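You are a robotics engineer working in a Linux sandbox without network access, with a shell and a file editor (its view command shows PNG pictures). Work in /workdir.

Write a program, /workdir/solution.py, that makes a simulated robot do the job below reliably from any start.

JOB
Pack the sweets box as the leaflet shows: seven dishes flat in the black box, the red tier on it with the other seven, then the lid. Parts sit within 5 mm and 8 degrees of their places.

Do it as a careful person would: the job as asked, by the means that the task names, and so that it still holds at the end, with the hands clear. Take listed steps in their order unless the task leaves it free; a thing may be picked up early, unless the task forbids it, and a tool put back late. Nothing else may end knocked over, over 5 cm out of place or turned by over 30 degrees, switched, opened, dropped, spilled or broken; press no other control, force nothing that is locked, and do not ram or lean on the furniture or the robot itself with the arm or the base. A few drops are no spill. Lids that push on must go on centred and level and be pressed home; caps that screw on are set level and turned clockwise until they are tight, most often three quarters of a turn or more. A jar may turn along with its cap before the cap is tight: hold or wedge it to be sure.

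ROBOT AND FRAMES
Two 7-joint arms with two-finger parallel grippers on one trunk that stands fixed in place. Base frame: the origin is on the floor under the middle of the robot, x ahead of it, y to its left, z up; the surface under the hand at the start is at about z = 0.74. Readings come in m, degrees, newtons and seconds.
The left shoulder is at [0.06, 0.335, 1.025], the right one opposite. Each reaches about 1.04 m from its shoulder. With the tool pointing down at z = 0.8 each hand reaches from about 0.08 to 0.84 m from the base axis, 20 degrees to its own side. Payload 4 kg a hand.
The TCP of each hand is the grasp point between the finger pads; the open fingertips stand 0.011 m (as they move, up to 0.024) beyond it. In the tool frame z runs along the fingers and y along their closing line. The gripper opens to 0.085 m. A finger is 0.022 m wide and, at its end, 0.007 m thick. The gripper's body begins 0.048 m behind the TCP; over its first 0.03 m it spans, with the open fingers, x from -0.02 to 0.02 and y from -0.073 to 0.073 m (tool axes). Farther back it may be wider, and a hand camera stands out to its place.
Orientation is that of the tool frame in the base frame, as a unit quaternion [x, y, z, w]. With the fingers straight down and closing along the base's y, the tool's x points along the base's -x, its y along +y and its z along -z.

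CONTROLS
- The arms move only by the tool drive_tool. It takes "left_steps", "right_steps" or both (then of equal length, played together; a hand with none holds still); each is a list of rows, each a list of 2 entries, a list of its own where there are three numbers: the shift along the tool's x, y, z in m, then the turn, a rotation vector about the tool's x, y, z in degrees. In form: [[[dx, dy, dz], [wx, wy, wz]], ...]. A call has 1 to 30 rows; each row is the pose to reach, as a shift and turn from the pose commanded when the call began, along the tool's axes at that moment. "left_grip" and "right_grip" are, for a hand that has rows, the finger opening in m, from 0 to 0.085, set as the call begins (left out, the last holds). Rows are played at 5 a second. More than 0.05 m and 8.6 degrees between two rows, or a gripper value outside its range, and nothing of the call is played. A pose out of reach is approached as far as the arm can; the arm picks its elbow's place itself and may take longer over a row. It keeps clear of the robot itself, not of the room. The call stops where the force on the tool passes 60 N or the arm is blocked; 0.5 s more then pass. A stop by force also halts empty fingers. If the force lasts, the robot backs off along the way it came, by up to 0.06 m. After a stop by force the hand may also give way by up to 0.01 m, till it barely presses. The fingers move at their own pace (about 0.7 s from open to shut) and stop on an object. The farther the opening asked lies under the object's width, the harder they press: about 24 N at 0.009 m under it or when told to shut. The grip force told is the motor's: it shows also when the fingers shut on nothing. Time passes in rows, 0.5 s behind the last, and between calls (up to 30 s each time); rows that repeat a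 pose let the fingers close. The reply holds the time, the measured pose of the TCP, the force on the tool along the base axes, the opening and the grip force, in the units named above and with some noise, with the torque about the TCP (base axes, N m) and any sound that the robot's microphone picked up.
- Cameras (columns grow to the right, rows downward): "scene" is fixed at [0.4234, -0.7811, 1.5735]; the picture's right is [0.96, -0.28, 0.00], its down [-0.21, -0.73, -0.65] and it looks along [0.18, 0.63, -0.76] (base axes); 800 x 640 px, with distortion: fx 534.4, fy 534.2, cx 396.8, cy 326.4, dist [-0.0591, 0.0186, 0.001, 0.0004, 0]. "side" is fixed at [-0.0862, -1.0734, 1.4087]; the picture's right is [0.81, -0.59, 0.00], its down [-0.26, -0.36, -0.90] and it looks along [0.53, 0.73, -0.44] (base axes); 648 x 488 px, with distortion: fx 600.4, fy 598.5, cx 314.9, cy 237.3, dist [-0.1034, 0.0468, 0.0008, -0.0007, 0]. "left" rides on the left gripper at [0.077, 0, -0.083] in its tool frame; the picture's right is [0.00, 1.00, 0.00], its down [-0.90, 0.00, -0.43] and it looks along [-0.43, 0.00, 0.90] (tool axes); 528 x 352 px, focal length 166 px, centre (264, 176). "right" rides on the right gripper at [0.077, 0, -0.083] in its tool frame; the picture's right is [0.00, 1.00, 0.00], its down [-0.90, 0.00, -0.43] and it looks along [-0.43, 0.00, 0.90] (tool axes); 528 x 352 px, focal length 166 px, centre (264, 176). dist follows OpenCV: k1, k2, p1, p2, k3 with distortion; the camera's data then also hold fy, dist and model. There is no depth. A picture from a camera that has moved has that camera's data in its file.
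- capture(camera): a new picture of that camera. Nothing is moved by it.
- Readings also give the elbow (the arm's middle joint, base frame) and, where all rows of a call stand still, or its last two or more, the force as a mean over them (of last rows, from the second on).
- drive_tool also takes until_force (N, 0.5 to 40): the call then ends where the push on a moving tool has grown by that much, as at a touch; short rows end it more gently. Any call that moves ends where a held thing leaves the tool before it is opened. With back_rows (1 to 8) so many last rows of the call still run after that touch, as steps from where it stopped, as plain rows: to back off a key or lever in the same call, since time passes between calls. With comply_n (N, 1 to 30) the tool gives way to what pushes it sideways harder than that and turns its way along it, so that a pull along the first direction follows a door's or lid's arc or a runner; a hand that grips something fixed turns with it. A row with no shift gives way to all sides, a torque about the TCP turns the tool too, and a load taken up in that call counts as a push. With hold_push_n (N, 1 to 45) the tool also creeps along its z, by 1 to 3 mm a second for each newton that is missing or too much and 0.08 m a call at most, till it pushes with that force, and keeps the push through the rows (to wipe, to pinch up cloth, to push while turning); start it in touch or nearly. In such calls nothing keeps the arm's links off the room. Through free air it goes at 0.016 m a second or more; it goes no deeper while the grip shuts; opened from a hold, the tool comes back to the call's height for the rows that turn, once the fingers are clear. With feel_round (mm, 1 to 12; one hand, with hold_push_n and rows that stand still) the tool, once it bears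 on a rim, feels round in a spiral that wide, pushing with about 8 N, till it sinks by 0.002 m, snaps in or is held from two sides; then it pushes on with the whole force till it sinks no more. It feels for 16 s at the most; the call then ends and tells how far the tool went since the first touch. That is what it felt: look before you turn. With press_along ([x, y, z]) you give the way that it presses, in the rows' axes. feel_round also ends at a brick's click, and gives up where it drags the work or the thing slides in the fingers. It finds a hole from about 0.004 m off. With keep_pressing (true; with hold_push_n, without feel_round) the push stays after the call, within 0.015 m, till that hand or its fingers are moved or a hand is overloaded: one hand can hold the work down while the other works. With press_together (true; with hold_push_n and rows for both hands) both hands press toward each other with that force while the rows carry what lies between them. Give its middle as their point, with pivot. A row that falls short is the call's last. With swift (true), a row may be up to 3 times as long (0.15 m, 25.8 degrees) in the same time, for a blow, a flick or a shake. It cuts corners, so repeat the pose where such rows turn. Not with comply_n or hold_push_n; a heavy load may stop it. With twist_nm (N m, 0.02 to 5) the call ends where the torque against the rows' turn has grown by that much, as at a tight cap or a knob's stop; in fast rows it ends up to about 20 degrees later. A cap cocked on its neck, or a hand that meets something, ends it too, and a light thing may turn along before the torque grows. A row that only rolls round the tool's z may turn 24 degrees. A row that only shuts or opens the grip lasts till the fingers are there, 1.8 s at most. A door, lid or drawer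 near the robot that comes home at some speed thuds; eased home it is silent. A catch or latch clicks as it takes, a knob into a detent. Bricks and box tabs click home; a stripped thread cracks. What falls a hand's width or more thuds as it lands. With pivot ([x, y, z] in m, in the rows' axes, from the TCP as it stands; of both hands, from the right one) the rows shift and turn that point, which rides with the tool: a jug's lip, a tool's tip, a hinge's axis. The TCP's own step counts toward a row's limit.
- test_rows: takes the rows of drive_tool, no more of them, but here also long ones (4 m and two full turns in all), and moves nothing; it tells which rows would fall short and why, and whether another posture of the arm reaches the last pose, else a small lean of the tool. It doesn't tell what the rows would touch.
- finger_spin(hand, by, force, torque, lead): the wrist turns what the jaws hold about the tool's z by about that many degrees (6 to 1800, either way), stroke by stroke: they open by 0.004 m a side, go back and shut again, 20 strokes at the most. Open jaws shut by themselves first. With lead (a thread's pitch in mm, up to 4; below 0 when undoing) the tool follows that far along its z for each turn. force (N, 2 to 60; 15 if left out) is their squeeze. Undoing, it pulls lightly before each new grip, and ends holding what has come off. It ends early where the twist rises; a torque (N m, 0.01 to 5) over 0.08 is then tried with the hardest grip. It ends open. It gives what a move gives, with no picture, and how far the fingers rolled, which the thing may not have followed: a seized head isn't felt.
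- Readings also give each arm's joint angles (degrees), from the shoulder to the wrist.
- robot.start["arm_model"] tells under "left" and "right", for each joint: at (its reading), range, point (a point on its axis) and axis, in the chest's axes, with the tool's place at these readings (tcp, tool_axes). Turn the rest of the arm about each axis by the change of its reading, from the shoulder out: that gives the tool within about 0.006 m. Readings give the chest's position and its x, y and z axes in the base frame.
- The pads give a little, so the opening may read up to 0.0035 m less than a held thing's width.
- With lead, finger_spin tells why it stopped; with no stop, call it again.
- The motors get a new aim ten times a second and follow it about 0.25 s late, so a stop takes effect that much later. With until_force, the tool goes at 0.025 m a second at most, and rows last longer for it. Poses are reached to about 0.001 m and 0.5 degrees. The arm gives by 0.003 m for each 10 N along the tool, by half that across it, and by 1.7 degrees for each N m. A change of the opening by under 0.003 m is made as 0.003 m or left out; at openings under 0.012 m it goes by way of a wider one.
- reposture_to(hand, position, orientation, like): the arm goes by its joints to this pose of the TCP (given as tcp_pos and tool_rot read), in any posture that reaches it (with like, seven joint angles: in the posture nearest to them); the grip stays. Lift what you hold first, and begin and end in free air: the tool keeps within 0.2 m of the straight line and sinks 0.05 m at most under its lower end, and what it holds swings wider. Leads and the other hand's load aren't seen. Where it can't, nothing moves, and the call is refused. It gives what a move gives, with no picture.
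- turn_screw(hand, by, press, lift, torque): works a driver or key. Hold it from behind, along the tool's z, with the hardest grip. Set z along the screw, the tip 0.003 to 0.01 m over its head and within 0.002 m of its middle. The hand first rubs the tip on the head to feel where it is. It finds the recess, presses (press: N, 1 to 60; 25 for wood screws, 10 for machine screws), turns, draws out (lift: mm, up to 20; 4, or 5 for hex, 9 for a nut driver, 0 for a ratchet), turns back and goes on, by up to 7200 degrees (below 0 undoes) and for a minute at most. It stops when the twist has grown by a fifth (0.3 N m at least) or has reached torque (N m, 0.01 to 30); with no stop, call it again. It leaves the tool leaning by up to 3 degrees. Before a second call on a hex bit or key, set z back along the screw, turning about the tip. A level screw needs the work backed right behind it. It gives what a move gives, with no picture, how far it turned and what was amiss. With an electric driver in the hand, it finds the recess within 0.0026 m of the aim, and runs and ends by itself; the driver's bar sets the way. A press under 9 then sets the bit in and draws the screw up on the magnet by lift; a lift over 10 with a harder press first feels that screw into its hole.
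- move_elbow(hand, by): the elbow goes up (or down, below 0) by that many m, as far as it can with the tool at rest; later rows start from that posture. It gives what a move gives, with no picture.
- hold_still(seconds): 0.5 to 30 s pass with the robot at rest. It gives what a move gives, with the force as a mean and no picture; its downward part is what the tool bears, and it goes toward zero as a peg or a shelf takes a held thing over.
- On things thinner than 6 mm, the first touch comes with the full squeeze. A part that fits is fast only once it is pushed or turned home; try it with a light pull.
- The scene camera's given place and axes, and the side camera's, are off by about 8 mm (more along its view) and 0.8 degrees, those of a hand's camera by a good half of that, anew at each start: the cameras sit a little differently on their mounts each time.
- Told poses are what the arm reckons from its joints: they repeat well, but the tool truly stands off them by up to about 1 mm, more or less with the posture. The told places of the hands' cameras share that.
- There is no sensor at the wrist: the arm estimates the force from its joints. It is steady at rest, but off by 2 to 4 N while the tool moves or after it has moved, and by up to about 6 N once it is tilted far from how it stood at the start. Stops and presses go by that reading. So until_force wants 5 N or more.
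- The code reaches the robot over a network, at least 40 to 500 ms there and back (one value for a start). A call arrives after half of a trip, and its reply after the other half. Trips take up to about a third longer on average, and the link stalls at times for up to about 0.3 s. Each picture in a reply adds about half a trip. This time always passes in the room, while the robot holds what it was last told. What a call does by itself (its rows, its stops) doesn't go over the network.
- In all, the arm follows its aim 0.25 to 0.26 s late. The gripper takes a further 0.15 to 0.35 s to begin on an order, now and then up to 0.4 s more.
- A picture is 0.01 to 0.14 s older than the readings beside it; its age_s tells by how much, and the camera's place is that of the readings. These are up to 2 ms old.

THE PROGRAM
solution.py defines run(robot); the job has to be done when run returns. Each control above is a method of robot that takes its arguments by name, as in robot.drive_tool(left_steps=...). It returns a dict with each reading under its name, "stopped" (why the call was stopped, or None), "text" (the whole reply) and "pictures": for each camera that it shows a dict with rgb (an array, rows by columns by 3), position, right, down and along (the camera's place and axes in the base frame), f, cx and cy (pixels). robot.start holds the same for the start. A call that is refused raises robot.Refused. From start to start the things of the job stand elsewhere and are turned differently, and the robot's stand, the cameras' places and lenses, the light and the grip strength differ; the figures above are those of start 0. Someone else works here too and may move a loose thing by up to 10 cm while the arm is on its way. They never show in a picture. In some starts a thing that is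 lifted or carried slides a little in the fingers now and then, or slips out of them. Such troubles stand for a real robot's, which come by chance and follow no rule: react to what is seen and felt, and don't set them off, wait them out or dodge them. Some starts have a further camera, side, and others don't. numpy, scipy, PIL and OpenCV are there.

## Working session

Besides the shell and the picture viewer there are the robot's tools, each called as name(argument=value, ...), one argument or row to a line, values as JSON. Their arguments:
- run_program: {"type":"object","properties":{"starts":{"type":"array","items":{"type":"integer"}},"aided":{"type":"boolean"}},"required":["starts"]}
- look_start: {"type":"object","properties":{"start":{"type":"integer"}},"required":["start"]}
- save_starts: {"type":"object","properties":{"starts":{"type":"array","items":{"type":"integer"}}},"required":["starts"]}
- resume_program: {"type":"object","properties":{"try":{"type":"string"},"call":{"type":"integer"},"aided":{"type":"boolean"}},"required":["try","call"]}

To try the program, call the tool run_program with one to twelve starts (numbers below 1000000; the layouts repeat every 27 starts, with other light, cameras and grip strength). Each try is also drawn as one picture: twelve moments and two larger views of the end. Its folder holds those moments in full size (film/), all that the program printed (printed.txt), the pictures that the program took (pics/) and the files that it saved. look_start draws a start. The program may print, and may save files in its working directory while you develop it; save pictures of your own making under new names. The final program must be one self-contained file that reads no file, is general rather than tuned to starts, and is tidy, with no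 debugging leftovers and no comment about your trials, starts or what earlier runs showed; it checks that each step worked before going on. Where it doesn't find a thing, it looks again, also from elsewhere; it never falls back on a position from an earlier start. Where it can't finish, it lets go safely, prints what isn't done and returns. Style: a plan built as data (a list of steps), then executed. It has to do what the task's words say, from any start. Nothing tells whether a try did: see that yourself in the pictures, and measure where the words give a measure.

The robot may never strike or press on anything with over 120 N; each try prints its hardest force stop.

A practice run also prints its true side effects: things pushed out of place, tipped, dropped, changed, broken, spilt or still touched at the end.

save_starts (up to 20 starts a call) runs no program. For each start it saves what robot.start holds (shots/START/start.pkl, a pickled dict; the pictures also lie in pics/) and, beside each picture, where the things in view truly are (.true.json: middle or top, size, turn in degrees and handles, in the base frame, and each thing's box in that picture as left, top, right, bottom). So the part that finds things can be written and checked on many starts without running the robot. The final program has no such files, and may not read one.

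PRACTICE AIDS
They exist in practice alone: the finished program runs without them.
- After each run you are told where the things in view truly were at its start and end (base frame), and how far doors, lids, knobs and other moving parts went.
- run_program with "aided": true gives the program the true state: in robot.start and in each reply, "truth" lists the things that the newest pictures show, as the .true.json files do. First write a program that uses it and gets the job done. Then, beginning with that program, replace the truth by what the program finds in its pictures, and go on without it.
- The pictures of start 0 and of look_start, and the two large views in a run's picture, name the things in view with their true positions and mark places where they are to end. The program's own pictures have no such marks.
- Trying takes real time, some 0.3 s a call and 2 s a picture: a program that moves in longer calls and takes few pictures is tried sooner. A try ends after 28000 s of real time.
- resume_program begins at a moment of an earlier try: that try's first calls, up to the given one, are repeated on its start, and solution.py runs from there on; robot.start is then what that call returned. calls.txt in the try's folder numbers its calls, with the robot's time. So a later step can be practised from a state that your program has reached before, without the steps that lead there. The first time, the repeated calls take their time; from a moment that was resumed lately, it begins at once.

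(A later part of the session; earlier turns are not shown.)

```bash
cd /workdir && cat dev/p1_model.py
```

```text
"""Pack the sweets box: a tangram of dishes, the red tier, a flower of dishes, the lid.

Every part is found and measured with the hand cameras by fitting the edges of its model to the
pictures. Lengths are in metres, angles in degrees unless a name says otherwise.
"""
import copy
import functools
import itertools
from dataclasses import dataclass, field

import cv2
import numpy as np
from scipy.optimize import least_squares
from scipy.spatial.transform import Rotation

# ---------------------------------------------------------------- rigid motions

UP = np.array([0.0, 0.0, 1.0])


def turn(rotvec):
    """Rotation matrix of a rotation vector in radians."""
    return cv2.Rodrigues(np.asarray(rotvec, float))[0]


def rotvec(rot):
    return Rotation.from_matrix(rot).as_rotvec()


def rot_z(degrees):
    return turn(UP * np.radians(degrees))


def frame(position, rot=np.eye(3)):
    pose = np.eye(4)
    pose[:3, :3], pose[:3, 3] = rot, position
    return pose


def flat(x, y, z, yaw):
    return frame([x, y, z], rot_z(yaw))


def inverse(pose):
    return frame(-pose[:3, :3].T @ pose[:3, 3], pose[:3, :3].T)


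def apply(pose, points):
    return np.asarray(points) @ pose[:3, :3].T + pose[:3, 3]


def shifted(pose, by):
    return frame(pose[:3, 3] + by, pose[:3, :3])


def nudged(pose, step):
    """The pose shifted by step[:3] and turned about its own origin by step[3:] (base axes, radians)."""
    return frame(pose[:3, 3] + step[:3], turn(step[3:]) @ pose[:3, :3])


def yaw_of(pose):
    return np.degrees(np.arctan2(pose[..., 1, 0] - pose[..., 0, 1], pose[..., 0, 0] + pose[..., 1, 1]))


def tilt_of(pose):
    return np.degrees(np.arccos(np.clip(pose[2, 2], -1, 1)))


def wrap(angle, period=360.0):
    return (angle + period / 2) % period - period / 2


def unit(vectors):
    return vectors / np.maximum(np.linalg.norm(vectors, axis=-1, keepdims=True), 1e-12)


# ---------------------------------------------------------------- the parts and the leaflet

TABLE = 0.74
PATTERN = 0.086
DISH_GAP, DISH_HEIGHT, DISH_RIM = 0.001, 0.0275, 0.004
DISH_CHAMFER, KNOB_RADIUS, KNOB_TOP = 0.0032, 0.0079, 0.0436
BOX_HALF, BOX_HEIGHT, BOX_WALL, BOX_RIM, BOX_FLOOR = 0.0915, 0.058, 0.006, 0.0045, 0.006
FOOT = 0.006
LID_TOP, LID_KNOB_RADIUS, LID_KNOB_TOP = 0.0114, 0.0147, 0.0378

HEX_X, HEX_Y = 0.54, 0.54 * np.sqrt(0.75)
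TANGRAM = [("red", [(-1, 1), (0, 0), (1, 1)]),
           ("red", [(-1, -1), (0, 0), (-1, 1)]),
           ("green", [(1, 0), (0, -1), (1, -1)]),
           ("blue", [(-1, -1), (0, -1), (0.5, -0.5), (-0.5, -0.5)]),
           ("yellow", [(1, 1), (0.5, 0.5), (1, 0)]),
           ("white", [(0, 0), (0.5, -0.5), (1, 0), (0.5, 0.5)]),
           ("yellow", [(0.5, -0.5), (0, 0), (-0.5, -0.5)])]
FLOWER = [("purple", [(-1, 1), (-1, 0), (-HEX_X, 0), (-HEX_X / 2, HEX_Y), (-0.5, 1)]),
          ("teal", [(1, 1), (0.5, 1), (HEX_X / 2, HEX_Y), (HEX_X, 0), (1, 0)]),
          ("purple", [(1, -1), (1, 0), (HEX_X, 0), (HEX_X / 2, -HEX_Y), (0.5, -1)]),
          ("teal", [(-1, -1), (-0.5, -1), (-HEX_X / 2, -HEX_Y), (-HEX_X, 0), (-1, 0)]),
          ("pink", [(0.5, 1), (-0.5, 1), (-HEX_X / 2, HEX_Y), (HEX_X / 2, HEX_Y)]),
          ("pink", [(-0.5, -1), (0.5, -1), (HEX_X / 2, -HEX_Y), (-HEX_X / 2, -HEX_Y)]),
          ("orange", [(HEX_X * np.cos(a), HEX_X * np.sin(a)) for a in np.radians(range(0, 360, 60))])]
SYMMETRY = {"blue": 2, "white": 4, "orange": 6, "box": 4, "tier": 4, "lid": 4}

OUTER, INNER, BOTTOM, KNOB = range(4)


def outward(polygon):
    """Outward normals of the sides of an anticlockwise polygon."""
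    sides = unit(np.roll(polygon, -1, 0) - polygon)
    return np.column_stack([sides[:, 1], -sides[:, 0]])


def inset(polygon, by):
    after = outward(polygon)
    before = np.roll(after, 1, 0)
    return polygon - by * (before + after) / (1 + np.sum(before * after, 1, keepdims=True))


def square(half):
    return half * np.array([(-1.0, -1), (1, -1), (1, 1), (-1, 1)])


def circle(radius, corners=16):
    angles = np.arange(corners) * 2 * np.pi / corners
    return radius * np.column_stack([np.cos(angles), np.sin(angles)])


def at_height(points, z):
    return np.column_stack([points, np.full(len(points), z)])


def footprint(points):
    """The convex polygon round the points as seen from above."""
    return cv2.convexHull(np.float32(points)[:, :2].copy())[:, 0]


def gap(first, second):
    """About how far two convex polygons lie apart; below zero, how deep they overlap."""
    ways = np.vstack([outward(first), -outward(second)]).T
    return ((second @ ways).min(0) - (first @ ways).max(0)).max()


class Solid:
    """An upright convex prism."""

    def __init__(self, polygon, low, high):
        normals = outward(polygon)
        self.normals = np.vstack([at_height(normals, 0), UP, -UP])
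        self.offsets = np.r_[np.sum(normals * polygon, 1), high, -low]
        self.polygon, self.low, self.high = polygon, low, high
        self.corners = np.vstack([at_height(polygon, low), at_height(polygon, high)])

    def skin(self, spacing):
        """Points all over the surface."""
        ring = np.vstack([np.linspace(start, end, int(np.linalg.norm(end - start) / spacing) + 1, endpoint=False)
                          for start, end in zip(self.polygon, np.roll(self.polygon, -1, 0))])
        levels = np.linspace(self.low, self.high, int((self.high - self.low) / spacing) + 2)
        inner = (ring[::2] + self.polygon.mean(0)) / 2
        return np.vstack([at_height(ring, z) for z in levels] + [at_height(inner, z) for z in (self.low, self.high)])

    def depth(self, points):
        """How deep the points lie inside; below zero, about how far outside."""
        return (self.offsets - points @ self.normals.T).min(-1)

    def plan_depth(self, points):
        """The same as seen from above."""
        return (self.offsets[:-2] - points @ self.normals[:-2].T).min(-1)

    def blocks(self, eye, points, margin):
        """Which of the sight lines from the eye to the points pass through the solid grown by the margin."""
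        room = self.offsets + margin - self.normals @ eye
        rate = (points - eye) @ self.normals.T
        cut = room / np.where(np.abs(rate) < 1e-12, 1e-12, rate)
        enter = np.where(rate < 0, cut, 0).max(1)
        leave = np.where(rate >= 0, cut, 1).min(1)
        return np.maximum(enter, 0) < np.minimum(leave, 1)


class Shape:
    """The model of one kind of part: convex solids, and points along the edges that show in pictures."""

    def __init__(self, name, outline, top, handle):
        self.name, self.outline, self.top = name, outline, top
        self.handle, self.opening = handle, handle + 0.013
        self.period = 360.0 / SYMMETRY.get(name, 1)
        self.radius, self.dish = np.linalg.norm(outline, axis=1).max(), name not in ("box", "tier", "lid")
        self.solids = []
        self.points, self.tangents, self.sides = np.zeros((3, 0, 3))
        self.edges, self.wires = np.zeros(0, int), np.zeros((0, 4, 3), np.float32)

    def add_points(self, points, tangent, side, edge):
        count = len(points)
        self.points = np.vstack([self.points, points])
        self.tangents = np.vstack([self.tangents, np.tile(tangent, (count, 1))])
        self.sides = np.vstack([self.sides, np.tile(side, (count, 1))])
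        self.edges = np.r_[self.edges, np.full(count, edge)]

    def add_ring(self, polygon, z, edge, spacing, spare):
        """Points round a level polygon; 'sides' are the normals of the upright faces that meet there."""
        for start, end, normal in zip(polygon, np.roll(polygon, -1, 0), outward(polygon)):
            length = np.linalg.norm(end - start)
            count = max(1, int((length - 2 * spare) / spacing))
            along = spare + (np.arange(count) + 0.5) * (length - 2 * spare) / count
            tangent = (end - start) / length
            side = -normal if edge == INNER else normal
            self.add_points(at_height(start + along[:, None] * tangent, z), [*tangent, 0], [*side, 0], edge)

    def add_wires(self, polygon, high, low=None):
        """The edges of a prism, or of an opening in its top: both ends and the normals of the faces left and right."""
        sides, top = at_height(outward(polygon), 0), at_height(polygon, high)
        for k, side in enumerate(np.roll(sides, 1, 0)):
            start, end = top[k - 1], top[k]
            if low is None:
                wires = [(end, start, UP, 0 * UP)]
            else:
                down = (low - high) * UP
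                wires = [(start, end, UP, side), (end + down, end, side, sides[k]), (start + down, end + down, side, -UP)]
                wires = wires[:2] if low >= self.top else wires
            self.wires = np.vstack([self.wires, np.float32(wires)])


def dish_shape(name, outline):
    shape = Shape(name, outline, DISH_HEIGHT, 2 * KNOB_RADIUS)
    shape.solids = [Solid(outline, 0, DISH_HEIGHT), Solid(circle(KNOB_RADIUS, 8), DISH_HEIGHT, KNOB_TOP)]
    shape.add_ring(outline, DISH_HEIGHT, OUTER, 0.0025, 0.005)
    shape.add_ring(inset(outline, DISH_RIM), DISH_HEIGHT, INNER, 0.0025, 0.003)
    shape.add_ring(outline, DISH_CHAMFER, BOTTOM, 0.005, 0.005)
    shape.add_ring(circle(KNOB_RADIUS), KNOB_TOP, KNOB, 1, 0)
    shape.add_wires(inset(outline, 0.0005), DISH_HEIGHT, 0.001)
    shape.add_wires(inset(outline, DISH_RIM), DISH_HEIGHT)
    shape.add_wires(circle(KNOB_RADIUS, 6), KNOB_TOP, DISH_HEIGHT)
    return shape


def tray_shape(name, foot):
    top = foot + BOX_HEIGHT
    outer, inner = square(BOX_HALF), square(BOX_HALF - BOX_WALL)
    shape = Shape(name, outer, top, BOX_WALL)
    shape.solids = [Solid(np.array([outer[k - 1], outer[k], inner[k], inner[k - 1]]), foot, top) for k in range(4)]
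    shape.solids.append(Solid(outer, foot, foot + BOX_FLOOR))
    shape.add_ring(outer, top, OUTER, 0.004, 0.004)
    shape.add_ring(square(BOX_HALF - BOX_RIM), top, INNER, 0.004, 0.004)
    shape.add_ring(outer, foot + 0.0006, BOTTOM, 0.006, 0.004)
    shape.add_wires(outer, top, foot)
    shape.add_wires(square(BOX_HALF - BOX_RIM), top)
    return shape


def lid_shape():
    shape = Shape("lid", square(BOX_HALF), LID_TOP, 2 * LID_KNOB_RADIUS)
    shape.solids = [Solid(shape.outline, FOOT, LID_TOP), Solid(circle(LID_KNOB_RADIUS, 8), LID_TOP, LID_KNOB_TOP)]
    shape.add_ring(shape.outline, LID_TOP, OUTER, 0.004, 0.004)
    shape.add_ring(shape.outline, FOOT, BOTTOM, 0.004, 0.004)
    shape.add_ring(circle(LID_KNOB_RADIUS, 24), LID_KNOB_TOP, KNOB, 1, 0)
    shape.add_wires(shape.outline, LID_TOP, FOOT)
    return shape


def heading(vector):
    return np.degrees(np.arctan2(vector[1], vector[0]))


def read_pattern(pattern, floor, shapes):
    """The places (kind, pose in the tray) of a pattern's dishes; adds each new kind to the shapes."""
    places = []
    for name, corners in pattern:
        tile = PATTERN * np.array(corners, float)
        middle = tile.mean(0)
        outline = inset(tile, DISH_GAP) - middle
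        if name not in shapes:
            shapes[name] = dish_shape(name, outline)
        first = shapes[name].outline
        places.append((name, flat(*middle, floor, heading(outline[1] - outline[0]) - heading(first[1] - first[0]))))
    return places


SHAPES = {"box": tray_shape("box", 0), "tier": tray_shape("tier", FOOT), "lid": lid_shape()}
PLACES = {"box": read_pattern(TANGRAM, BOX_FLOOR, SHAPES), "tier": read_pattern(FLOWER, FOOT + BOX_FLOOR, SHAPES)}


@dataclass(eq=False)
class Part:
    """A real part: its model, its pose (origin under its middle or its knob) and the tray that bears it.

    While the part is lost it has no pose, and 'last' tells where it was.
    """
    shape: Shape
    pose: np.ndarray = None
    tray: "Part" = None
    last: np.ndarray = None

    @property
    def name(self):
        return self.shape.name

    @property
    def middle(self):
        return apply(self.pose, UP * self.shape.top / 2)

    def solids(self):
        return [(self.pose, solid) for solid in self.shape.solids]

    def corners(self):
        return apply(self.pose, np.vstack([solid.corners for solid in self.shape.solids]))

    def lose(self):
        if self.pose is not None:
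            self.last, self.pose = self.pose, None

    def turns(self, pose):
        """The poses that look the same as this one for a part of this shape."""
        return [pose @ flat(0, 0, 0, yaw) for yaw in np.arange(0, 359, self.shape.period)]


def all_parts():
    dishes = [name for places in PLACES.values() for name, _ in places]
    return [Part(SHAPES[name]) for name in ["box", "tier", "lid", *dishes]]


# ---------------------------------------------------------------- the gripper

ALONG_X = frame([0, 0, 0], np.array([[0.0, 0, 1], [1, 0, 0], [0, 1, 0]]))
CAMERA_BODY = Solid(np.array([(0.02, -0.046), (0.1, -0.046), (0.1, 0.046), (0.02, 0.046)]), -0.13, -0.072)
WRIST_BODY = Solid(circle(0.048, 8), -0.2, -0.1)


def fingertip(opening):
    """How far the fingertips stand beyond the TCP."""
    return np.interp(opening, [0.015, 0.035, 0.06, 0.085], [0.0245, 0.0235, 0.019, 0.011])


def gripper_solids(opening):
    """The fingers, their links and the gripper's body, as (pose in the tool frame, solid)."""
    y, z = opening / 2, fingertip(opening)
    sections = [(0.011, [(y, z), (y, z - 0.04), (y + 0.014, z - 0.04), (y + 0.012, z - 0.012), (y + 0.007, z)]),
                (0.0135, [(y, z - 0.04), (y, z - 0.06), (y + 0.035, z - 0.06), (y + 0.035, z - 0.048),
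                          (y + 0.016, z - 0.04)]),
                (0.0195, [(y + 0.001, z - 0.052), (0.007, -0.075), (0.022, -0.075), (y + 0.017, z - 0.052)]),
                (0.0135, [(y + 0.018, z - 0.048), (0.03, -0.095), (0.076, -0.095), (0.076, -0.072),
                          (y + 0.035, z - 0.048)])]
    solids = [Solid(np.array([(-0.045, -0.12), (0.045, -0.12), (0.035, -0.052), (-0.035, -0.052)]), -0.022, 0.022)]
    for half, section in sections:
        section = np.array(section)
        solids += [Solid(section, -half, half), Solid((section * [-1, 1])[::-1], -half, half)]
    return [(ALONG_X, solid) for solid in solids]
```

```bash
cd /workdir && cat dev/p2_vision.py
```

```text
# ---------------------------------------------------------------- seeing

HUES = {"red": 4, "green": 115, "blue": 214, "yellow": 45, "purple": 272, "teal": 176, "pink": 348, "orange": 26,
        "tier": 3, "lid": 3, "gold": 45}
OPPONENT = np.array([[1 / 3, 1 / 3, 1 / 3], [2 / 3, -1 / 3, -1 / 3], [0, 0.577, -0.577]], np.float32)
PROFILE_STEP = 0.5


def ramp(value, low, high):
    return np.clip((value - low) / (high - low), 0, 1)


@dataclass(eq=False)
class Mount:
    """How a hand camera truly sits, against where it is told to be."""
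    pose: np.ndarray = field(default_factory=lambda: np.eye(4))
    known: bool = False


class View:
    """A hand camera's picture, as brightness (the table has 1) and two colour channels."""

    def __init__(self, picture, mount, tool, opening):
        rgb = picture["rgb"].astype(np.float32)
        high, low = rgb.max(2), rgb.min(2)
        grey = (high - low < 0.25 * high) & (low > 70)
        white = np.median(rgb[grey], 0) if grey.sum() > 2000 else np.full(3, 160, np.float32)
        self.image = (rgb / white) @ OPPONENT.T
        u, _, vt = np.linalg.svd(np.column_stack([picture["right"], picture["down"], picture["along"]]))
        self.told = frame(picture["position"], u @ vt)
        self.focal, self.centre = picture["f"], np.array([picture["cx"], picture["cy"]]) - 0.5
        self.mount, self.slack = mount, np.zeros(6)
        self.tool, self.fingers = tool, gripper_solids(opening)

    def moved(self, tool):
        """This view as it would be from another tool pose, to tell what could be seen from there."""
        view = copy.copy(self)
        view.tool, view.told = tool, tool @ inverse(self.tool) @ self.told
        return view

    @property
    def pose(self):
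        return nudged(self.told @ self.mount.pose, self.slack)

    @property
    def middle(self):
        """The point of the table round which the picture shows most."""
        return (self.hit(self.centre, TABLE) + self.pose[:3, 3]) / 2

    def project(self, points):
        """Pixels and depths of points."""
        local = apply(inverse(self.pose), points)
        depth = np.maximum(local[..., 2], 1e-3)
        return self.focal * local[..., :2] / depth[..., None] + self.centre, depth

    def hit(self, pixel, z):
        """The point at this height that a pixel shows."""
        pose = self.pose
        ray = pose[:3, :3] @ np.r_[(pixel - self.centre) / self.focal, 1]
        return pose[:3, 3] + ray * (z - pose[2, 3]) / ray[2]

    def shows(self, points, others=(), border=4):
        """Which points lie in the picture, hidden neither by the gripper nor by the other solids."""
        pixels, depth = self.project(points)
        seen = (depth > 0.02) & np.all((pixels > border) & (pixels < np.array(self.image.shape[1::-1]) - 1 - border), 1)
        eye = self.pose[:3, 3]
        gripper = [(self.tool @ pose, solid) for pose, solid in self.fingers]
        for solids, margin in ((gripper, 0.002 if self.mount.known else 0.006), (others, 0.0005)):
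            for pose, solid in solids:
                back = inverse(pose)
                seen[seen] = ~solid.blocks(apply(back, eye), apply(back, points[seen]), margin)
        return seen

    def sample(self, pixels):
        pixels = pixels.astype(np.float32)
        return cv2.remap(self.image, pixels[..., 0], pixels[..., 1], cv2.INTER_CUBIC, borderMode=cv2.BORDER_REPLICATE)


def likeness(colour, pixels, tolerance=26):
    """From 0 to 1, how well the pixels could show a surface of that colour."""
    light, chroma = pixels[..., 0], np.hypot(pixels[..., 1], pixels[..., 2])
    if colour == "box":
        return ramp(light, 0.95, 0.65) * ramp(chroma, 0.16, 0.08)
    if colour == "white":
        return ramp(light, 0.6, 0.9) * ramp(chroma, 0.14, 0.07)
    hue = np.degrees(np.arctan2(pixels[..., 2], pixels[..., 1]))
    return ramp(np.abs(wrap(hue - HUES[colour])), tolerance, 0.46 * tolerance) * ramp(chroma, 0.03, 0.1)


def edge_sense(colour, edge, facing, change):
    """From 0 to 1, whether the picture changes the way it does at this edge of a part.

    change holds the three channels of the unit change toward the part's surface; facing tells where the edge's
    upright face is turned to the camera.
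    """
    brighter = change[0]
    if colour == "box":
        sense = -brighter if edge == BOTTOM else np.where(facing, brighter, -brighter if edge == OUTER else 1)
    else:
        sense = -brighter if edge == BOTTOM else brighter
        if colour != "white":
            hue = np.float32(np.radians(HUES[colour]))
            sense = np.maximum(sense, change[1] * np.cos(hue) + change[2] * np.sin(hue))
    return ramp(sense, -0.05, 0.25)


def strength(size):
    return size ** 2 / (size ** 2 + 0.035 ** 2)


class Evidence:
    """The edges that one picture shows near the visible model points of a part."""

    def __init__(self, view, part, others, reach):
        shape, pose, camera = part.shape, part.pose, view.pose
        points = apply(pose, shape.points)
        rays = unit(camera[:3, 3] - points)
        sides, up = shape.sides @ pose[:3, :3].T, pose[:3, 2]
        slant = np.sum(rays * sides, 1)
        pixels, depth = view.project(points)
        across = unit(np.cross(shape.tangents @ pose[:3, :3].T, rays))
        across *= np.sign(np.sum(across * np.where((shape.edges == BOTTOM)[:, None], up, -sides), 1))[:, None]
        local = across @ camera[:3, :3]
        normals = unit(local[:, :2])
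        gains = across * (view.focal / depth / np.maximum(np.linalg.norm(local[:, :2], axis=1), 1e-6))[:, None]
        wall = np.abs(gains @ up) * (shape.top - shape.points[:, 2].min())
        clear = np.where(slant > 0, wall > 3, shape.edges != BOTTOM) | (shape.edges == INNER) | (shape.edges == KNOB)
        black_on_black = (part.name == "box") & (shape.edges == OUTER) & (slant > 0)
        keep = np.flatnonzero(clear & ~black_on_black & (rays @ up > 0.2))
        lifted = points[keep] + 0.002 * rays[keep] + 0.001 * (sides[keep] + up)
        keep = keep[view.shows(lifted, others)]
        self.view, self.part, self.index = view, part, keep
        self.pixels, self.normals, self.gains, self.facing = pixels[keep], normals[keep], gains[keep], slant[keep] > 0
        self.steps = np.arange(-reach, reach + 1e-6, PROFILE_STEP)
        self.peaks = np.zeros((3, len(keep), len(self.steps)))
        if len(keep):
            self.find_peaks()

    def find_peaks(self):
        """Along each point's normal: where the colour changes fastest, how like the edge sought, and the contrast."""
        pad = 5
        steps = self.steps[0] + PROFILE_STEP * np.arange(-pad, len(self.steps) + pad)
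        line = self.pixels[:, None] + steps[None, :, None] * self.normals[:, None]
        aside = self.normals[:, None, ::-1] * [1, -1]
        colours = sum(self.view.sample(line + k * aside) for k in (-1.2, 0, 1.2)) / 3

        def ahead(by):
            return colours[:, pad - 1 + by:colours.shape[1] - pad + 1 + by]

        slope = (ahead(1) - ahead(-1)) * 0.4 + (ahead(2) - ahead(-2)) * 0.3
        size, fit = np.linalg.norm(slope, axis=-1) + 1e-6, np.zeros(slope.shape[:2])
        name, edges = self.part.name, self.part.shape.edges[self.index]
        for edge in np.unique(edges):
            rows = edges == edge
            colour = "gold" if (name, edge) == ("lid", KNOB) else name
            fit[rows] = (edge_sense(colour, edge, self.facing[rows, None], np.moveaxis(slope[rows], -1, 0) / size[rows])
                         * (0.2 + 0.8 * likeness(colour, ahead(3)[rows])))
        before, here, after = size[:, :-2], size[:, 1:-1], size[:, 2:]
        top = (here >= before) & (here > after)
        exact = 0.5 * (before - after) / np.minimum(before - 2 * here + after, -1e-9)
        self.peaks[0] = self.steps + PROFILE_STEP * np.clip(exact, -0.5, 0.5)
        self.peaks[1] = top * fit[:, 1:-1] * strength(here)
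        inside, outside = ahead(3)[:, 1:-1, 0], ahead(-3)[:, 1:-1, 0]
        self.peaks[2] = (inside - outside) / (np.abs(inside + outside) + 0.02)

    def points(self):
        return apply(self.part.pose, self.part.shape.points[self.index])

    def match(self, width):
        """For each point: how far (pixels) the likeliest edge lies from it now, the match's weight and its contrast."""
        moved = np.sum((self.view.project(self.points())[0] - self.pixels) * self.normals, 1)
        misses = self.peaks[0] - moved[:, None]
        weights = self.peaks[1] * np.exp(-0.5 * (misses / width) ** 2)
        best = weights.argmax(1)[:, None]
        return [np.take_along_axis(table, best, 1)[:, 0] for table in (misses, weights, self.peaks[2])]

    def jacobian(self, pivot):
        """Pixels along the normals for a shift of the part and for its turn about the pivot."""
        return np.hstack([self.gains, np.cross(self.points() - pivot, self.gains)])

    def rate(self, trials, width):
        """The summed edge strength that the points would meet after each trial step of the part."""
        spread = np.exp(-0.5 * ((self.steps[:, None] - self.steps) / width) ** 2)
        table = np.pad((self.peaks[1][:, :, None] * spread).max(1), ((0, 0), (1, 1))).astype(np.float32)
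        moved = trials.astype(np.float32) @ self.jacobian(self.part.pose[:3, 3]).T.astype(np.float32)
        cells = np.clip(np.rint((moved - self.steps[0]) / PROFILE_STEP + 1), 0, table.shape[1] - 1).astype(np.int32)
        return table[np.arange(len(table)), cells].sum(1)


def obstacles(parts, but=None):
    return [solid for part in parts if part is not but and part.pose is not None for solid in part.solids()]


def spread(shift, height, lean, yaw):
    """How far a pose may be off along and about the base axes: a matrix of standard deviations, from mm and degrees."""
    return np.diag(np.r_[np.array([shift, shift, height]) / 1000, np.radians([lean, lean, yaw])])


def spread_about(pivot, origin, shifts, turns):
    """The same for a pose at the origin that is off along and about the axes of another frame."""
    rot = pivot[:3, :3]
    lever = np.cross(rot.T, origin - pivot[:3, 3]).T
    return np.block([[rot, lever], [0 * rot, rot]]) * np.r_[np.array(shifts) / 1000, np.radians(turns)]


RESTING, ARM_SLACK, MOUNT_SPREAD = spread(50, 0.4, 0.1, 50), spread(0.6, 0.4, 0.08, 0.06), spread(6, 12, 0.7, 0.7)
EDGE_NOISE, BLEED = np.array([0.7, 0.7, 1.5, 0.9]), 0.5
DRAWS = np.random.default_rng(0).standard_normal((12000, 6))


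def difference(pose, reference):
    return np.r_[pose[:3, 3] - reference[:3, 3], rotvec(pose[:3, :3] @ reference[:3, :3].T)]


def search(views, part, others, shift, angle):
    """Slide and turn the part on its support, within these bounds, to where its edges meet the most edges."""
    for _ in range(2):
        step = max(shift / 9, 0.0004)
        shifts = np.arange(-shift, shift + 1e-9, step)
        angles = np.radians(angle) * np.linspace(-1, 1, 2 * int(min(10, 1 + np.radians(angle) * part.shape.radius / step)) + 1)
        trials = np.zeros((len(shifts) ** 2 * len(angles), 6))
        trials[:, [0, 1, 5]] = list(itertools.product(shifts, shifts, angles))
        rates = -1e-3 * np.linalg.norm(trials, axis=1)
        for view in views:
            scale = view.focal / max(view.project(part.pose[:3, 3] + UP * part.shape.top)[1], 0.08)
            reach = min(40.0, np.ceil(3 + scale * (1.4 * shift + np.radians(angle) * part.shape.radius)))
            evidence = Evidence(view, part, others, reach)
            if len(evidence.index):
                rates = rates + evidence.rate(trials, max(0.7, 0.6 * step * scale))
        part.pose = nudged(part.pose, trials[rates.argmax()])
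        shift, angle = min(shift, 2.5 * step), min(angle, max(2.0, angle / 3))
        if shift < 0.002:
            break


def explore(views, part, others, expected, prior):
    """Try poses all over the prior's spread, then ever nearer to the best of them."""
    for scale in (1, 0.4, 0.15):
        trials = scale * DRAWS @ prior.T
        rates = -0.3 * np.sum(np.linalg.solve(prior, (difference(part.pose, expected) + trials).T) ** 2, 0)
        for view in views:
            evidence = Evidence(view, part, others, np.ceil(3 + 24 * scale))
            if len(evidence.index):
                rates += evidence.rate(trials, 0.6 + scale)
        part.pose = nudged(part.pose, trials[rates.argmax()])


def adjust(views, priors, parts, mounts=(), widths=(1.5, 0.8)):
    """Least-squares fit of poses to the pictures' edges; returns each fitted part's fit.

    priors maps each part to be fitted to (expected pose, its spread); the other parts only hide edges.
    The mounts given are fitted too, and so is the width by which bright faces bleed into dark ones.
    """
    blocks = [*priors, *mounts, *(views if len(views) > 1 else [])]
    column = {block: slice(6 * k, 6 * k + 6) for k, block in enumerate(blocks)}
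    size, last = 6 * len(blocks) + 1, slice(-1, None)
    for width in widths:
        found = [Evidence(view, part, obstacles(parts, part), 2 + 2 * np.ceil(width))
                 for view in views for part in priors]
        found = [evidence for evidence in found if len(evidence.index)]
        for _ in range(4):
            normal, pull = np.zeros((size, size)), np.zeros(size)
            normal[-1, -1] = BLEED ** -2
            for block in blocks:
                if block in priors:
                    off, root = difference(block.pose, priors[block][0]), priors[block][1]
                elif block in mounts:
                    off, root = difference(block.pose, np.eye(4)), MOUNT_SPREAD
                else:
                    off, root = block.slack, ARM_SLACK
                normal[column[block], column[block]] = firmness = np.linalg.inv(root @ root.T)
                pull[column[block]] = -firmness @ off
            for evidence in found:
                misses, weights, contrasts = evidence.match(width)
                view = evidence.view
                by_camera = -evidence.jacobian(view.pose[:3, 3])
                terms = [(evidence.part, evidence.jacobian(evidence.part.pose[:3, 3])), (view, by_camera),
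                         (view.mount, by_camera @ np.kron(np.eye(2), view.told[:3, :3]))]
                terms = [(column[block], jacobian) for block, jacobian in terms if block in column]
                terms.append((last, contrasts[:, None]))
                for rows, first in terms:
                    weighted = first.T * weights / EDGE_NOISE[evidence.part.shape.edges[evidence.index]] ** 2
                    pull[rows] += weighted @ misses
                    for columns, second in terms:
                        normal[rows, columns] += weighted @ second
            step = np.linalg.solve(normal, pull)
            for block in blocks:
                if isinstance(block, View):
                    block.slack = block.slack + step[column[block]]
                else:
                    block.pose = nudged(block.pose, step[column[block]])
    sigmas = np.sqrt(np.diag(np.linalg.inv(normal)))
    return {part: Fit(sum(evidence.match(1.0)[1].sum() for evidence in found if evidence.part is part),
                      sum(len(evidence.index) for evidence in found if evidence.part is part), sigmas[column[part]])
            for part in priors}


@dataclass
class Fit:
    weight: float
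    count: int
    sigmas: np.ndarray

    @property
    def share(self):
        return self.weight / max(self.count, 25)

    @property
    def sharp(self):
        """Whether the edges run enough ways to fix the part's place."""
        return self.sigmas[:2].max() < 0.0008


class Overhead:
    """A picture laid onto a level plane, with how its colours change in each direction."""
    CELL, TURNS, MARGIN = 0.002, 24, 68

    def __init__(self, view, around, within, z):
        self.cells = int(2 * within / self.CELL)
        self.corner = np.asarray(around[:2]) - within
        steps = self.CELL * np.arange(-self.MARGIN, self.cells + self.MARGIN)
        x, y = np.meshgrid(self.corner[0] + steps, self.corner[1] + steps, indexing="ij")
        points = np.dstack([x, y, np.full_like(x, z)])
        self.image = view.sample(np.clip(view.project(points)[0], -10, 2000))
        coarse = points[2::4, 2::4]
        shown = view.shows(coarse.reshape(-1, 3)).reshape(coarse.shape[:2]).astype(np.float32)
        self.shown = cv2.resize(shown, x.shape)
        to_camera = (view.pose[:3, 3] - points)[..., :2].astype(np.float32)
        slopes = [cv2.Sobel(self.image, cv2.CV_32F, dx, 1 - dx, scale=1 / 8) for dx in (0, 1)]
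        steepest = sum(np.einsum("ijk,ijk->ij", slope, slope) for slope in slopes) + 1e-9
        self.directions = []
        for angle in np.arange(self.TURNS) * 2 * np.pi / self.TURNS:
            side = np.array([np.cos(angle), np.sin(angle)], np.float32)
            slope = -side[0] * slopes[0] - side[1] * slopes[1]
            size = np.sqrt(np.einsum("ijk,ijk->ij", slope, slope)) + 1e-6
            sharp = strength(size) * (size ** 2 / steepest) ** 2 * self.shown
            self.directions.append((side, to_camera @ side > 0, cv2.split(slope / size[..., None]), sharp))

    def responses(self, colour, edge):
        """For each direction of an edge's upright face: how much each cell looks like that edge."""
        like, unseen = 0.15 + 0.85 * likeness(colour, self.image), 0.2 * (1 - self.shown)
        maps = []
        for side, facing, change, sharp in self.directions:
            response = edge_sense(colour, edge, facing, change) * slid(like, side) * sharp
            maps.append((response * facing if edge == BOTTOM else response) + unseen)
        return maps

    def borders(self, colour):
        """For each outward direction: how much each cell looks like the border of a patch of that colour."""
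        like, maps = likeness(colour, self.image, 19), []
        if colour == "pink":
            like *= ramp(np.hypot(self.image[..., 1], self.image[..., 2]) / (np.abs(self.image[..., 0]) + 0.01), 0.55, 0.38)
        for side, facing, change, sharp in self.directions:
            inside = slid(like, 1.3 * side)
            gain = inside - slid(like, -1.5 * side)
            sense = edge_sense(colour, OUTER, facing, change) * ramp(gain, -0.2, -0.03)
            sense = np.maximum(sense, 0.6 if colour == "white" else ramp(gain, 0.2, 0.6))
            maps.append(sense * ramp(inside, 0.1, 0.8) * sharp)
        return maps


def slid(image, by):
    return cv2.warpAffine(image, np.float32([[1, 0, by[1]], [0, 1, by[0]]]), image.shape)


def propose(overhead, shape, base, count):
    """The likeliest poses of a level part that stands at the base height; overhead(z) gives the picture at a height."""
    rims = {"box": [OUTER], "tier": [OUTER], "lid": [OUTER]}.get(shape.name, [OUTER, INNER])
    plane = overhead(base + shape.top)
    maps = dict.fromkeys(rims, plane.responses(shape.name, OUTER))
    if shape.name in PLACES:
        maps[BOTTOM] = overhead(base + shape.points[:, 2].min()).responses(shape.name, BOTTOM)
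    chosen = np.flatnonzero(np.isin(shape.edges, list(maps)))
    chosen = chosen[::max(1, len(chosen) // 50)]
    best, best_yaw = np.zeros((2, plane.cells, plane.cells), np.float32)
    for yaw in np.arange(0, shape.period, min(6, np.degrees(0.004 / shape.radius))):
        rot = rot_z(yaw)
        cells = np.rint(shape.points[chosen] @ rot.T / plane.CELL).astype(int) + plane.MARGIN
        sides = shape.sides[chosen] @ rot.T
        turns = np.rint(np.arctan2(sides[:, 1], sides[:, 0]) / (2 * np.pi) * plane.TURNS).astype(int) % plane.TURNS
        total = np.zeros_like(best)
        for edge, direction, (i, j, _) in zip(shape.edges[chosen], turns, cells):
            total += maps[edge][direction][i:i + plane.cells, j:j + plane.cells]
        best_yaw[total > best] = yaw
        np.maximum(best, total, out=best)
    poses = []
    while len(poses) < count and best.max() > 0.26 * len(chosen):
        i, j = np.unravel_index(best.argmax(), best.shape)
        poses.append(flat(*(plane.corner + plane.CELL * np.array([i, j])), base, best_yaw[i, j]))
        best[max(0, i - 6):i + 7, max(0, j - 6):j + 7] = 0
    return poses
```

```bash
cd /workdir && cat dev/p2z_fallen.py dev/p3_arm.py
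```

```text
# ---------------------------------------------------------------- seeing a part that lies anyhow

class Outlines:
    """How well the outline of a part would meet the edges in one picture, for any number of poses at once."""

    def __init__(self, view, shape, around):
        self.plane, self.shape = Overhead(view, around, 0.2, around[2]), shape
        self.eye, self.z = view.pose[:3, 3], around[2]
        self.responses, self.softened = self.plane.borders(shape.name), {}

    def maps(self, blur):
        """The edge maps with each edge spread over so many cells; patterns, with edges every way, count less."""
        if blur not in self.softened:
            disc = cv2.getStructuringElement(cv2.MORPH_ELLIPSE, (2 * int(blur) + 1,) * 2)
            maps = np.array([cv2.GaussianBlur(cv2.dilate(response, disc), (0, 0), 0.3 + 0.5 * blur)
                             for response in self.responses], np.float32)
            self.softened[blur] = maps * (1 - 0.15 * min(blur, 5) * np.sqrt(maps).mean(0) ** 2)
        return self.softened[blur]

    def wires(self, poses):
        """The edges that show against their background: the pose's number and both ends, the part on their left."""
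        wires, body = self.shape.wires, self.shape.solids[0]
        eyes = np.einsum("nji,nj->ni", poses[:, :3, :3], self.eye - poses[:, :3, 3]).astype(np.float32)
        left, right = (eyes @ wires[:, k].T > np.sum(wires[:, k] * wires[:, 0], 1) for k in (2, 3))
        which, wire = np.nonzero(left != right)
        ends, eyes = wires[wire, :2], eyes[which]
        ends[right[which, wire]] = ends[right[which, wire], ::-1]
        middles = (ends[:, 0] + ends[:, 1]) / 2
        behind = np.flatnonzero((middles[:, 2] > self.shape.top + 0.001) & (eyes[:, 2] < self.shape.top))
        rays = eyes[behind] - middles[behind]
        crossings = middles[behind] + rays * (self.shape.top - middles[behind, 2:]) / rays[:, 2:]
        shown = np.delete(np.arange(len(which)), behind[body.plan_depth(crossings) > 0])
        placed = poses[:, :3].astype(np.float32)[which[shown]]
        return which[shown], ends[shown] @ placed[:, :, :3].transpose(0, 2, 1) + placed[:, None, :, 3]

    def rate(self, poses, blur):
        """For each pose, the length of its outline that meets edges and the length that is in view."""
        maps, (which, ends) = self.maps(blur), self.wires(poses)
        rays = ends - np.float32(self.eye)
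        cells = (rays[..., :2] * (np.float32((self.z - self.eye[2]) / Overhead.CELL) / np.minimum(rays[..., 2:], -0.02))
                 + np.float32((self.eye[:2] - self.plane.corner) / Overhead.CELL + Overhead.MARGIN + 0.5))
        along = cells[:, 1] - cells[:, 0]
        turns = np.rint(np.arctan2(-along[:, 0], along[:, 1]) * Overhead.TURNS / (2 * np.pi)).astype(int)
        shares = np.linspace(0.12, 0.88, 3 if blur > 1 else 8, dtype=np.float32)[:, None, None]
        rows, columns = np.clip(cells[:, 0] + shares * along, 0, maps.shape[1] - 1).astype(int).transpose(2, 0, 1)
        lengths = np.linalg.norm(np.cross(unit(rays[:, 0]), rays[:, 1]), axis=1)
        return np.array([np.bincount(which, lengths * values.mean(0), len(poses))
                         for values in (maps[turns, rows, columns], self.plane.shown[rows, columns])])


class Relief:
    """The heights of the table and of the solids on it, round a point."""
    CELL, CELLS = 0.002, 420

    def __init__(self, solids, around):
        self.corner = around[:2] - self.CELL * self.CELLS / 2
        self.heights = np.full((self.CELLS, self.CELLS), TABLE, np.float32)
        for corners in sorted((apply(pose, solid.corners) for pose, solid in solids), key=lambda points: points[:, 2].max()):
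            cells = np.int32((corners[:, :2] - self.corner) / self.CELL)
            cv2.fillConvexPoly(self.heights, cv2.convexHull(cells), float(corners[:, 2].max()))

    def at(self, x, y):
        columns, rows = (np.clip((along - start) / self.CELL, 0, self.CELLS - 1).astype(int)
                         for along, start in zip((x, y), self.corner))
        return self.heights[rows, columns]


def leaders(merits, spots, count):
    """The numbers of the best trials, with a share for each patch of the table that looks promising."""
    order = np.argsort(-merits)[:10 * count]
    patches, ranks = np.floor(spots[order] / 0.04) @ [1, 1000], np.zeros(len(order))
    for patch in np.unique(patches):
        ranks[patches == patch] = np.arange(np.sum(patches == patch))
    return order[np.argsort(-merits[order] / (1 + 6 * ranks / count))[:count]]


def locate(views, shape, others, around, within):
    """The pose, however tilted, at which a part's outline fits the pictures best, and the share that meets edges.

    Poses are drawn all over the area, resting on what is there. The best of them, and the same ones turned
    over, are then improved in ever finer random steps.
    """
    rng, sights = np.random.default_rng(1), [Outlines(view, shape, around) for view in views]
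    middle, ground = UP * shape.top / 2, Relief(others, around)
    skin = np.float32(np.vstack([solid.skin(0.03) for solid in shape.solids]) - middle).T

    def posed(centres, rots):
        poses = np.tile(np.eye(4), (len(rots), 1, 1))
        poses[:, :3, :3], poses[:, :3, 3] = rots, centres - rots @ middle
        return poses

    def merits(centres, rots, blur):
        met, length = sum(sight.rate(posed(centres, rots), blur) for sight in sights)
        return met * (met / (length + 0.05)) ** 1.7 * (centres[:, 2] > ground.at(*centres.T[:2]))

    def drawn(spots):
        tilts = rng.uniform(0, np.pi if shape.dish else 1.0, len(spots))
        rots = Rotation.from_euler("zxz", np.insert(rng.uniform(0, 2 * np.pi, (len(spots), 2)), 1, tilts, 1)).as_matrix()
        x, y, z = (np.float32(rots) @ skin).transpose(1, 0, 2)
        return np.column_stack([spots, np.sort(ground.at(x + spots[:, :1], y + spots[:, 1:]) - z)[:, -2]]), rots

    def improved(centres, rots, steps, blur, keep):
        centres = (centres[:, None] + steps[..., :3]).reshape(-1, 3)
        rots = np.repeat(rots, steps.shape[1], 0) @ Rotation.from_rotvec(steps[..., 3:].reshape(-1, 3)).as_matrix()
        centres[:, 2] = np.maximum(centres[:, 2], TABLE - 0.001 - (rots[:, 2] @ skin).min(1))
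        table = merits(centres, rots, blur).reshape(len(steps), -1)
        lines = np.argsort(-table.max(1))[:keep]
        best = lines * steps.shape[1] + table.argmax(1)[lines]
        return centres[best], rots[best]

    spots = around[:2] + rng.uniform(-within, within, (80000, 2))
    for blur, keep in ((6, 3000), (4, 1500), (3, 700)):
        centres, rots = drawn(spots)
        best = leaders(merits(centres, rots, blur), spots, keep)
        spots = centres[rng.choice(best, len(spots)), :2] + rng.normal(0, 0.0015 * blur, spots.shape)
    centres, rots = centres[best], rots[best]
    for number, size in enumerate(np.geomspace(0.005, 0.0003, 28)):
        steps = rng.normal(0, size, (len(rots), 30, 6)) * np.linspace(0, 1.3, 30)[:, None]
        steps[..., 3:] /= 0.6 * shape.radius
        centres, rots = improved(centres, rots, steps, round(size / 0.002), max(30, int(0.8 * len(rots))))
        if shape.dish and number in (5, 11):
            flips = np.tile(np.pad(circle(np.pi, 120)[:60], ((0, 0), (3, 1))), (len(rots), 1, 1))
            centres, rots = map(np.concatenate, zip((centres, rots), improved(centres, rots, flips, 1, None)))
    poses = posed(centres[:1], rots[:1])
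    met, length = sum(sight.rate(poses, 0) for sight in sights)[:, 0]
    return poses[0], met / (length + 0.05)


# ---------------------------------------------------------------- the arms

FLIP = frame([0, 0, 0], np.diag([1.0, -1, -1]))
LONGEST_REACH, WIDEST_ROLL, WIDEST_LEAN = 0.722, 142, 42
PARKING, ELBOW_UP = (0.32, 0.52, 1.05, 0, 0), [-35, 2, 0, 104, 0, 75, 0]


class Trouble(Exception):
    """Something did not go as planned; the step looks again and starts over."""


def aimed(position, yaw, tilt):
    """A tool pose: the camera's side has this heading, and the fingers lean that way by the tilt."""
    return frame(position, rot_z(yaw) @ turn([0, -np.radians(tilt), 0])) @ FLIP


def glide(start, goal, spin, shares):
    """Poses between two upright ones, turning about the vertical by the amount nearest to the spin."""
    leans = [rotvec(pose[:3, :3] @ rot_z(-yaw_of(pose))) for pose in (start, goal)]
    spin += wrap(yaw_of(goal) - yaw_of(start) - spin)
    return [frame(start[:3, 3] + share * (goal - start)[:3, 3],
                  turn(leans[0] + share * (leans[1] - leans[0])) @ rot_z(yaw_of(start) + share * spin))
            for share in shares]


class Arm:
    """One arm with its gripper and camera."""

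    def __init__(self, robot, name):
        self.robot, self.name, self.mount, self.view = robot, name, Mount(), None
        model = robot.start["arm_model"][name]
        joints = np.array(model["point"])[[1, 3, 5]]
        self.shoulder = robot.start["chest position"] + joints[0] @ np.array(robot.start["chest axes"])
        self.upper, self.fore, self.hand = np.linalg.norm(np.diff([*joints, model["tcp"]], axis=0), axis=1)
        self.side = np.sign(self.shoulder[1])
        self.roll_sign = -np.sign(np.dot(model["axis"][6], model["tool_axes"][2]))
        self.read(robot.start)
        self.aim, self.missed = self.pose, []

    def call(self, control, **arguments):
        try:
            return getattr(self.robot, control)(**arguments)
        except self.robot.Refused as refusal:
            raise Trouble(f"{control} was refused: {refusal}") from refusal

    def read(self, reply):
        rot = Rotation.from_quat(reply[f"{self.name}_tool_rot"]).as_matrix()
        self.pose = frame(reply[f"{self.name}_tcp_pos"], rot)
        self.width = reply[f"{self.name}_width"]
        self.joints = reply[f"{self.name}_joint angles"]
        return reply["stopped"]

    def look(self):
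        picture = self.call("capture", camera=self.name)["pictures"][self.name]
        self.view = View(picture, self.mount, self.pose, self.width)
        return self.view

    def wrist(self, tools):
        """The wrist's place from the shoulder, the arm's heading, and the hand's roll against that heading."""
        wrist = tools[..., :3, 3] - self.hand * tools[..., :3, 2] - self.shoulder
        bearing = np.degrees(np.arctan2(wrist[..., 1], wrist[..., 0]))
        return wrist, bearing, wrap(yaw_of(tools @ FLIP) - bearing)

    def strain(self, tools):
        """How awkward each tool pose is for this arm with its elbow up; infinite where it is out of reach."""
        wrist, bearing, roll = self.wrist(tools)
        length, level = np.linalg.norm(wrist, axis=-1), np.linalg.norm(wrist[..., :2], axis=-1)
        droop = np.arccos(np.clip((length ** 2 + self.fore ** 2 - self.upper ** 2) / (2 * length * self.fore), -1, 1))
        pitch = np.arctan2(wrist[..., 2], level) - droop
        along = np.sum(wrist[..., :2] * tools[..., :2, 2], -1) / level
        bend = np.degrees(np.arccos(np.clip(np.cos(pitch) * along + np.sin(pitch) * tools[..., 2, 2], -1, 1)))
        able = ((length < LONGEST_REACH) & (level > 0.27) & (np.abs(roll) < WIDEST_ROLL) & (bend > 25) & (bend < 107)
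                & (self.side * bearing > -62) & (tools[..., 2, 2] < -np.cos(np.radians(WIDEST_LEAN))))
        for missed in self.missed:
            able &= np.linalg.norm((tools - missed) * [1, 1, 1, 8], axis=(-2, -1)) > 0.25
        strain = (np.maximum(length - 0.66, 0) / 0.045) ** 2 + (roll / 130) ** 4 + (np.maximum(45 - bend, 0) / 15) ** 2
        return np.where(able, strain, np.inf)

    def station(self, x, y, z, roll, tilt):
        """A tool pose on this arm's own side, its heading counted from the arm's."""
        position = np.array([x, self.side * y, z])
        return aimed(position, heading(position - self.shoulder) + self.side * roll, tilt)

    def play(self, poses, **options):
        """Drive through the poses; returns why the arm stopped, if it did.

        Rows count from the pose last commanded. The aim keeps track of it and is drawn toward the readings.
        """
        for first in range(0, len(poses), 30):
            steps = [inverse(self.aim) @ pose for pose in poses[first:first + 30]]
            rows = [[step[:3, 3].tolist(), np.degrees(rotvec(step[:3, :3])).tolist()] for step in steps]
            stopped = self.read(self.call("drive_tool", **{f"{self.name}_steps": rows}, **options))
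            if stopped:
                self.aim = self.pose
                return stopped
            self.aim = self.aim @ frame(rows[-1][0], turn(np.radians(rows[-1][1])))
        self.aim = nudged(self.aim, 0.25 * difference(self.pose, self.aim))
        return None

    def route(self, goal, grasp, pace):
        """Tool poses to the goal that keep a thing held with this grasp level and the wrist within its range."""
        _, bearing, roll = self.wrist(np.array([self.aim, goal]))
        told = self.roll_sign * self.joints[6]
        spin = bearing[1] + roll[1] - bearing[0] - (told + wrap(roll[0] - told))
        lean = np.degrees(np.linalg.norm(goal[:3, 2] - self.aim[:3, 2]))
        rows = max(np.linalg.norm((goal - self.aim)[:3, 3]) / pace, np.hypot(spin, lean) / 7.5)
        shares = np.linspace(0, 1, int(1.3 * rows) + 3)[1:]
        shares -= 0.3 * np.sin(2 * np.pi * shares) / (2 * np.pi)
        back = inverse(grasp)
        return [pose @ grasp for pose in glide(self.aim @ back, goal @ back, spin, shares)]

    def go(self, goal, grasp=FLIP, pace=0.042, opening=None):
        """Move through free air."""
        options = {} if opening is None else {f"{self.name}_grip": opening}
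        stopped = self.play([*self.route(goal, grasp, pace), goal], **options)
        if stopped:
            raise Trouble(f"the {self.name} arm was {stopped}")
        short = difference(goal, self.pose)
        if np.linalg.norm(short[:3]) > 0.008 or np.linalg.norm(short[3:]) > 0.08:
            self.missed.append(goal)
            raise Trouble(f"the {self.name} arm fell short")

    def rise(self, z, pace=0.03):
        if self.aim[2, 3] < z - 0.002:
            self.go(shifted(self.aim, UP * (z - self.aim[2, 3])), pace=pace)

    def creep(self, goal, force):
        """Move slowly in a straight line until the push grows by the force; returns whether it did."""
        way = difference(goal, self.aim)
        shares = np.linspace(0, 1, int(np.linalg.norm(way[:3]) / 0.004) + 2)[1:]
        return bool(self.play([nudged(self.aim, share * way) for share in shares], until_force=force))

    def grip(self, opening):
        self.play([self.aim], **{f"{self.name}_grip": opening})

    def holds(self, part):
        return abs(self.width - part.shape.handle) < 0.004

    def park(self):
        """Go aside, into a posture with the elbow up."""
        self.rise(TABLE + 0.25)
        goal = self.station(*PARKING)
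        try:
            stopped = self.read(self.call(
                "reposture_to", hand=self.name, position=goal[:3, 3].tolist(),
                orientation=Rotation.from_matrix(goal[:3, :3]).as_quat().tolist(), like=ELBOW_UP))
            self.aim = self.pose if stopped else goal
        except Trouble:
            self.go(goal)
```

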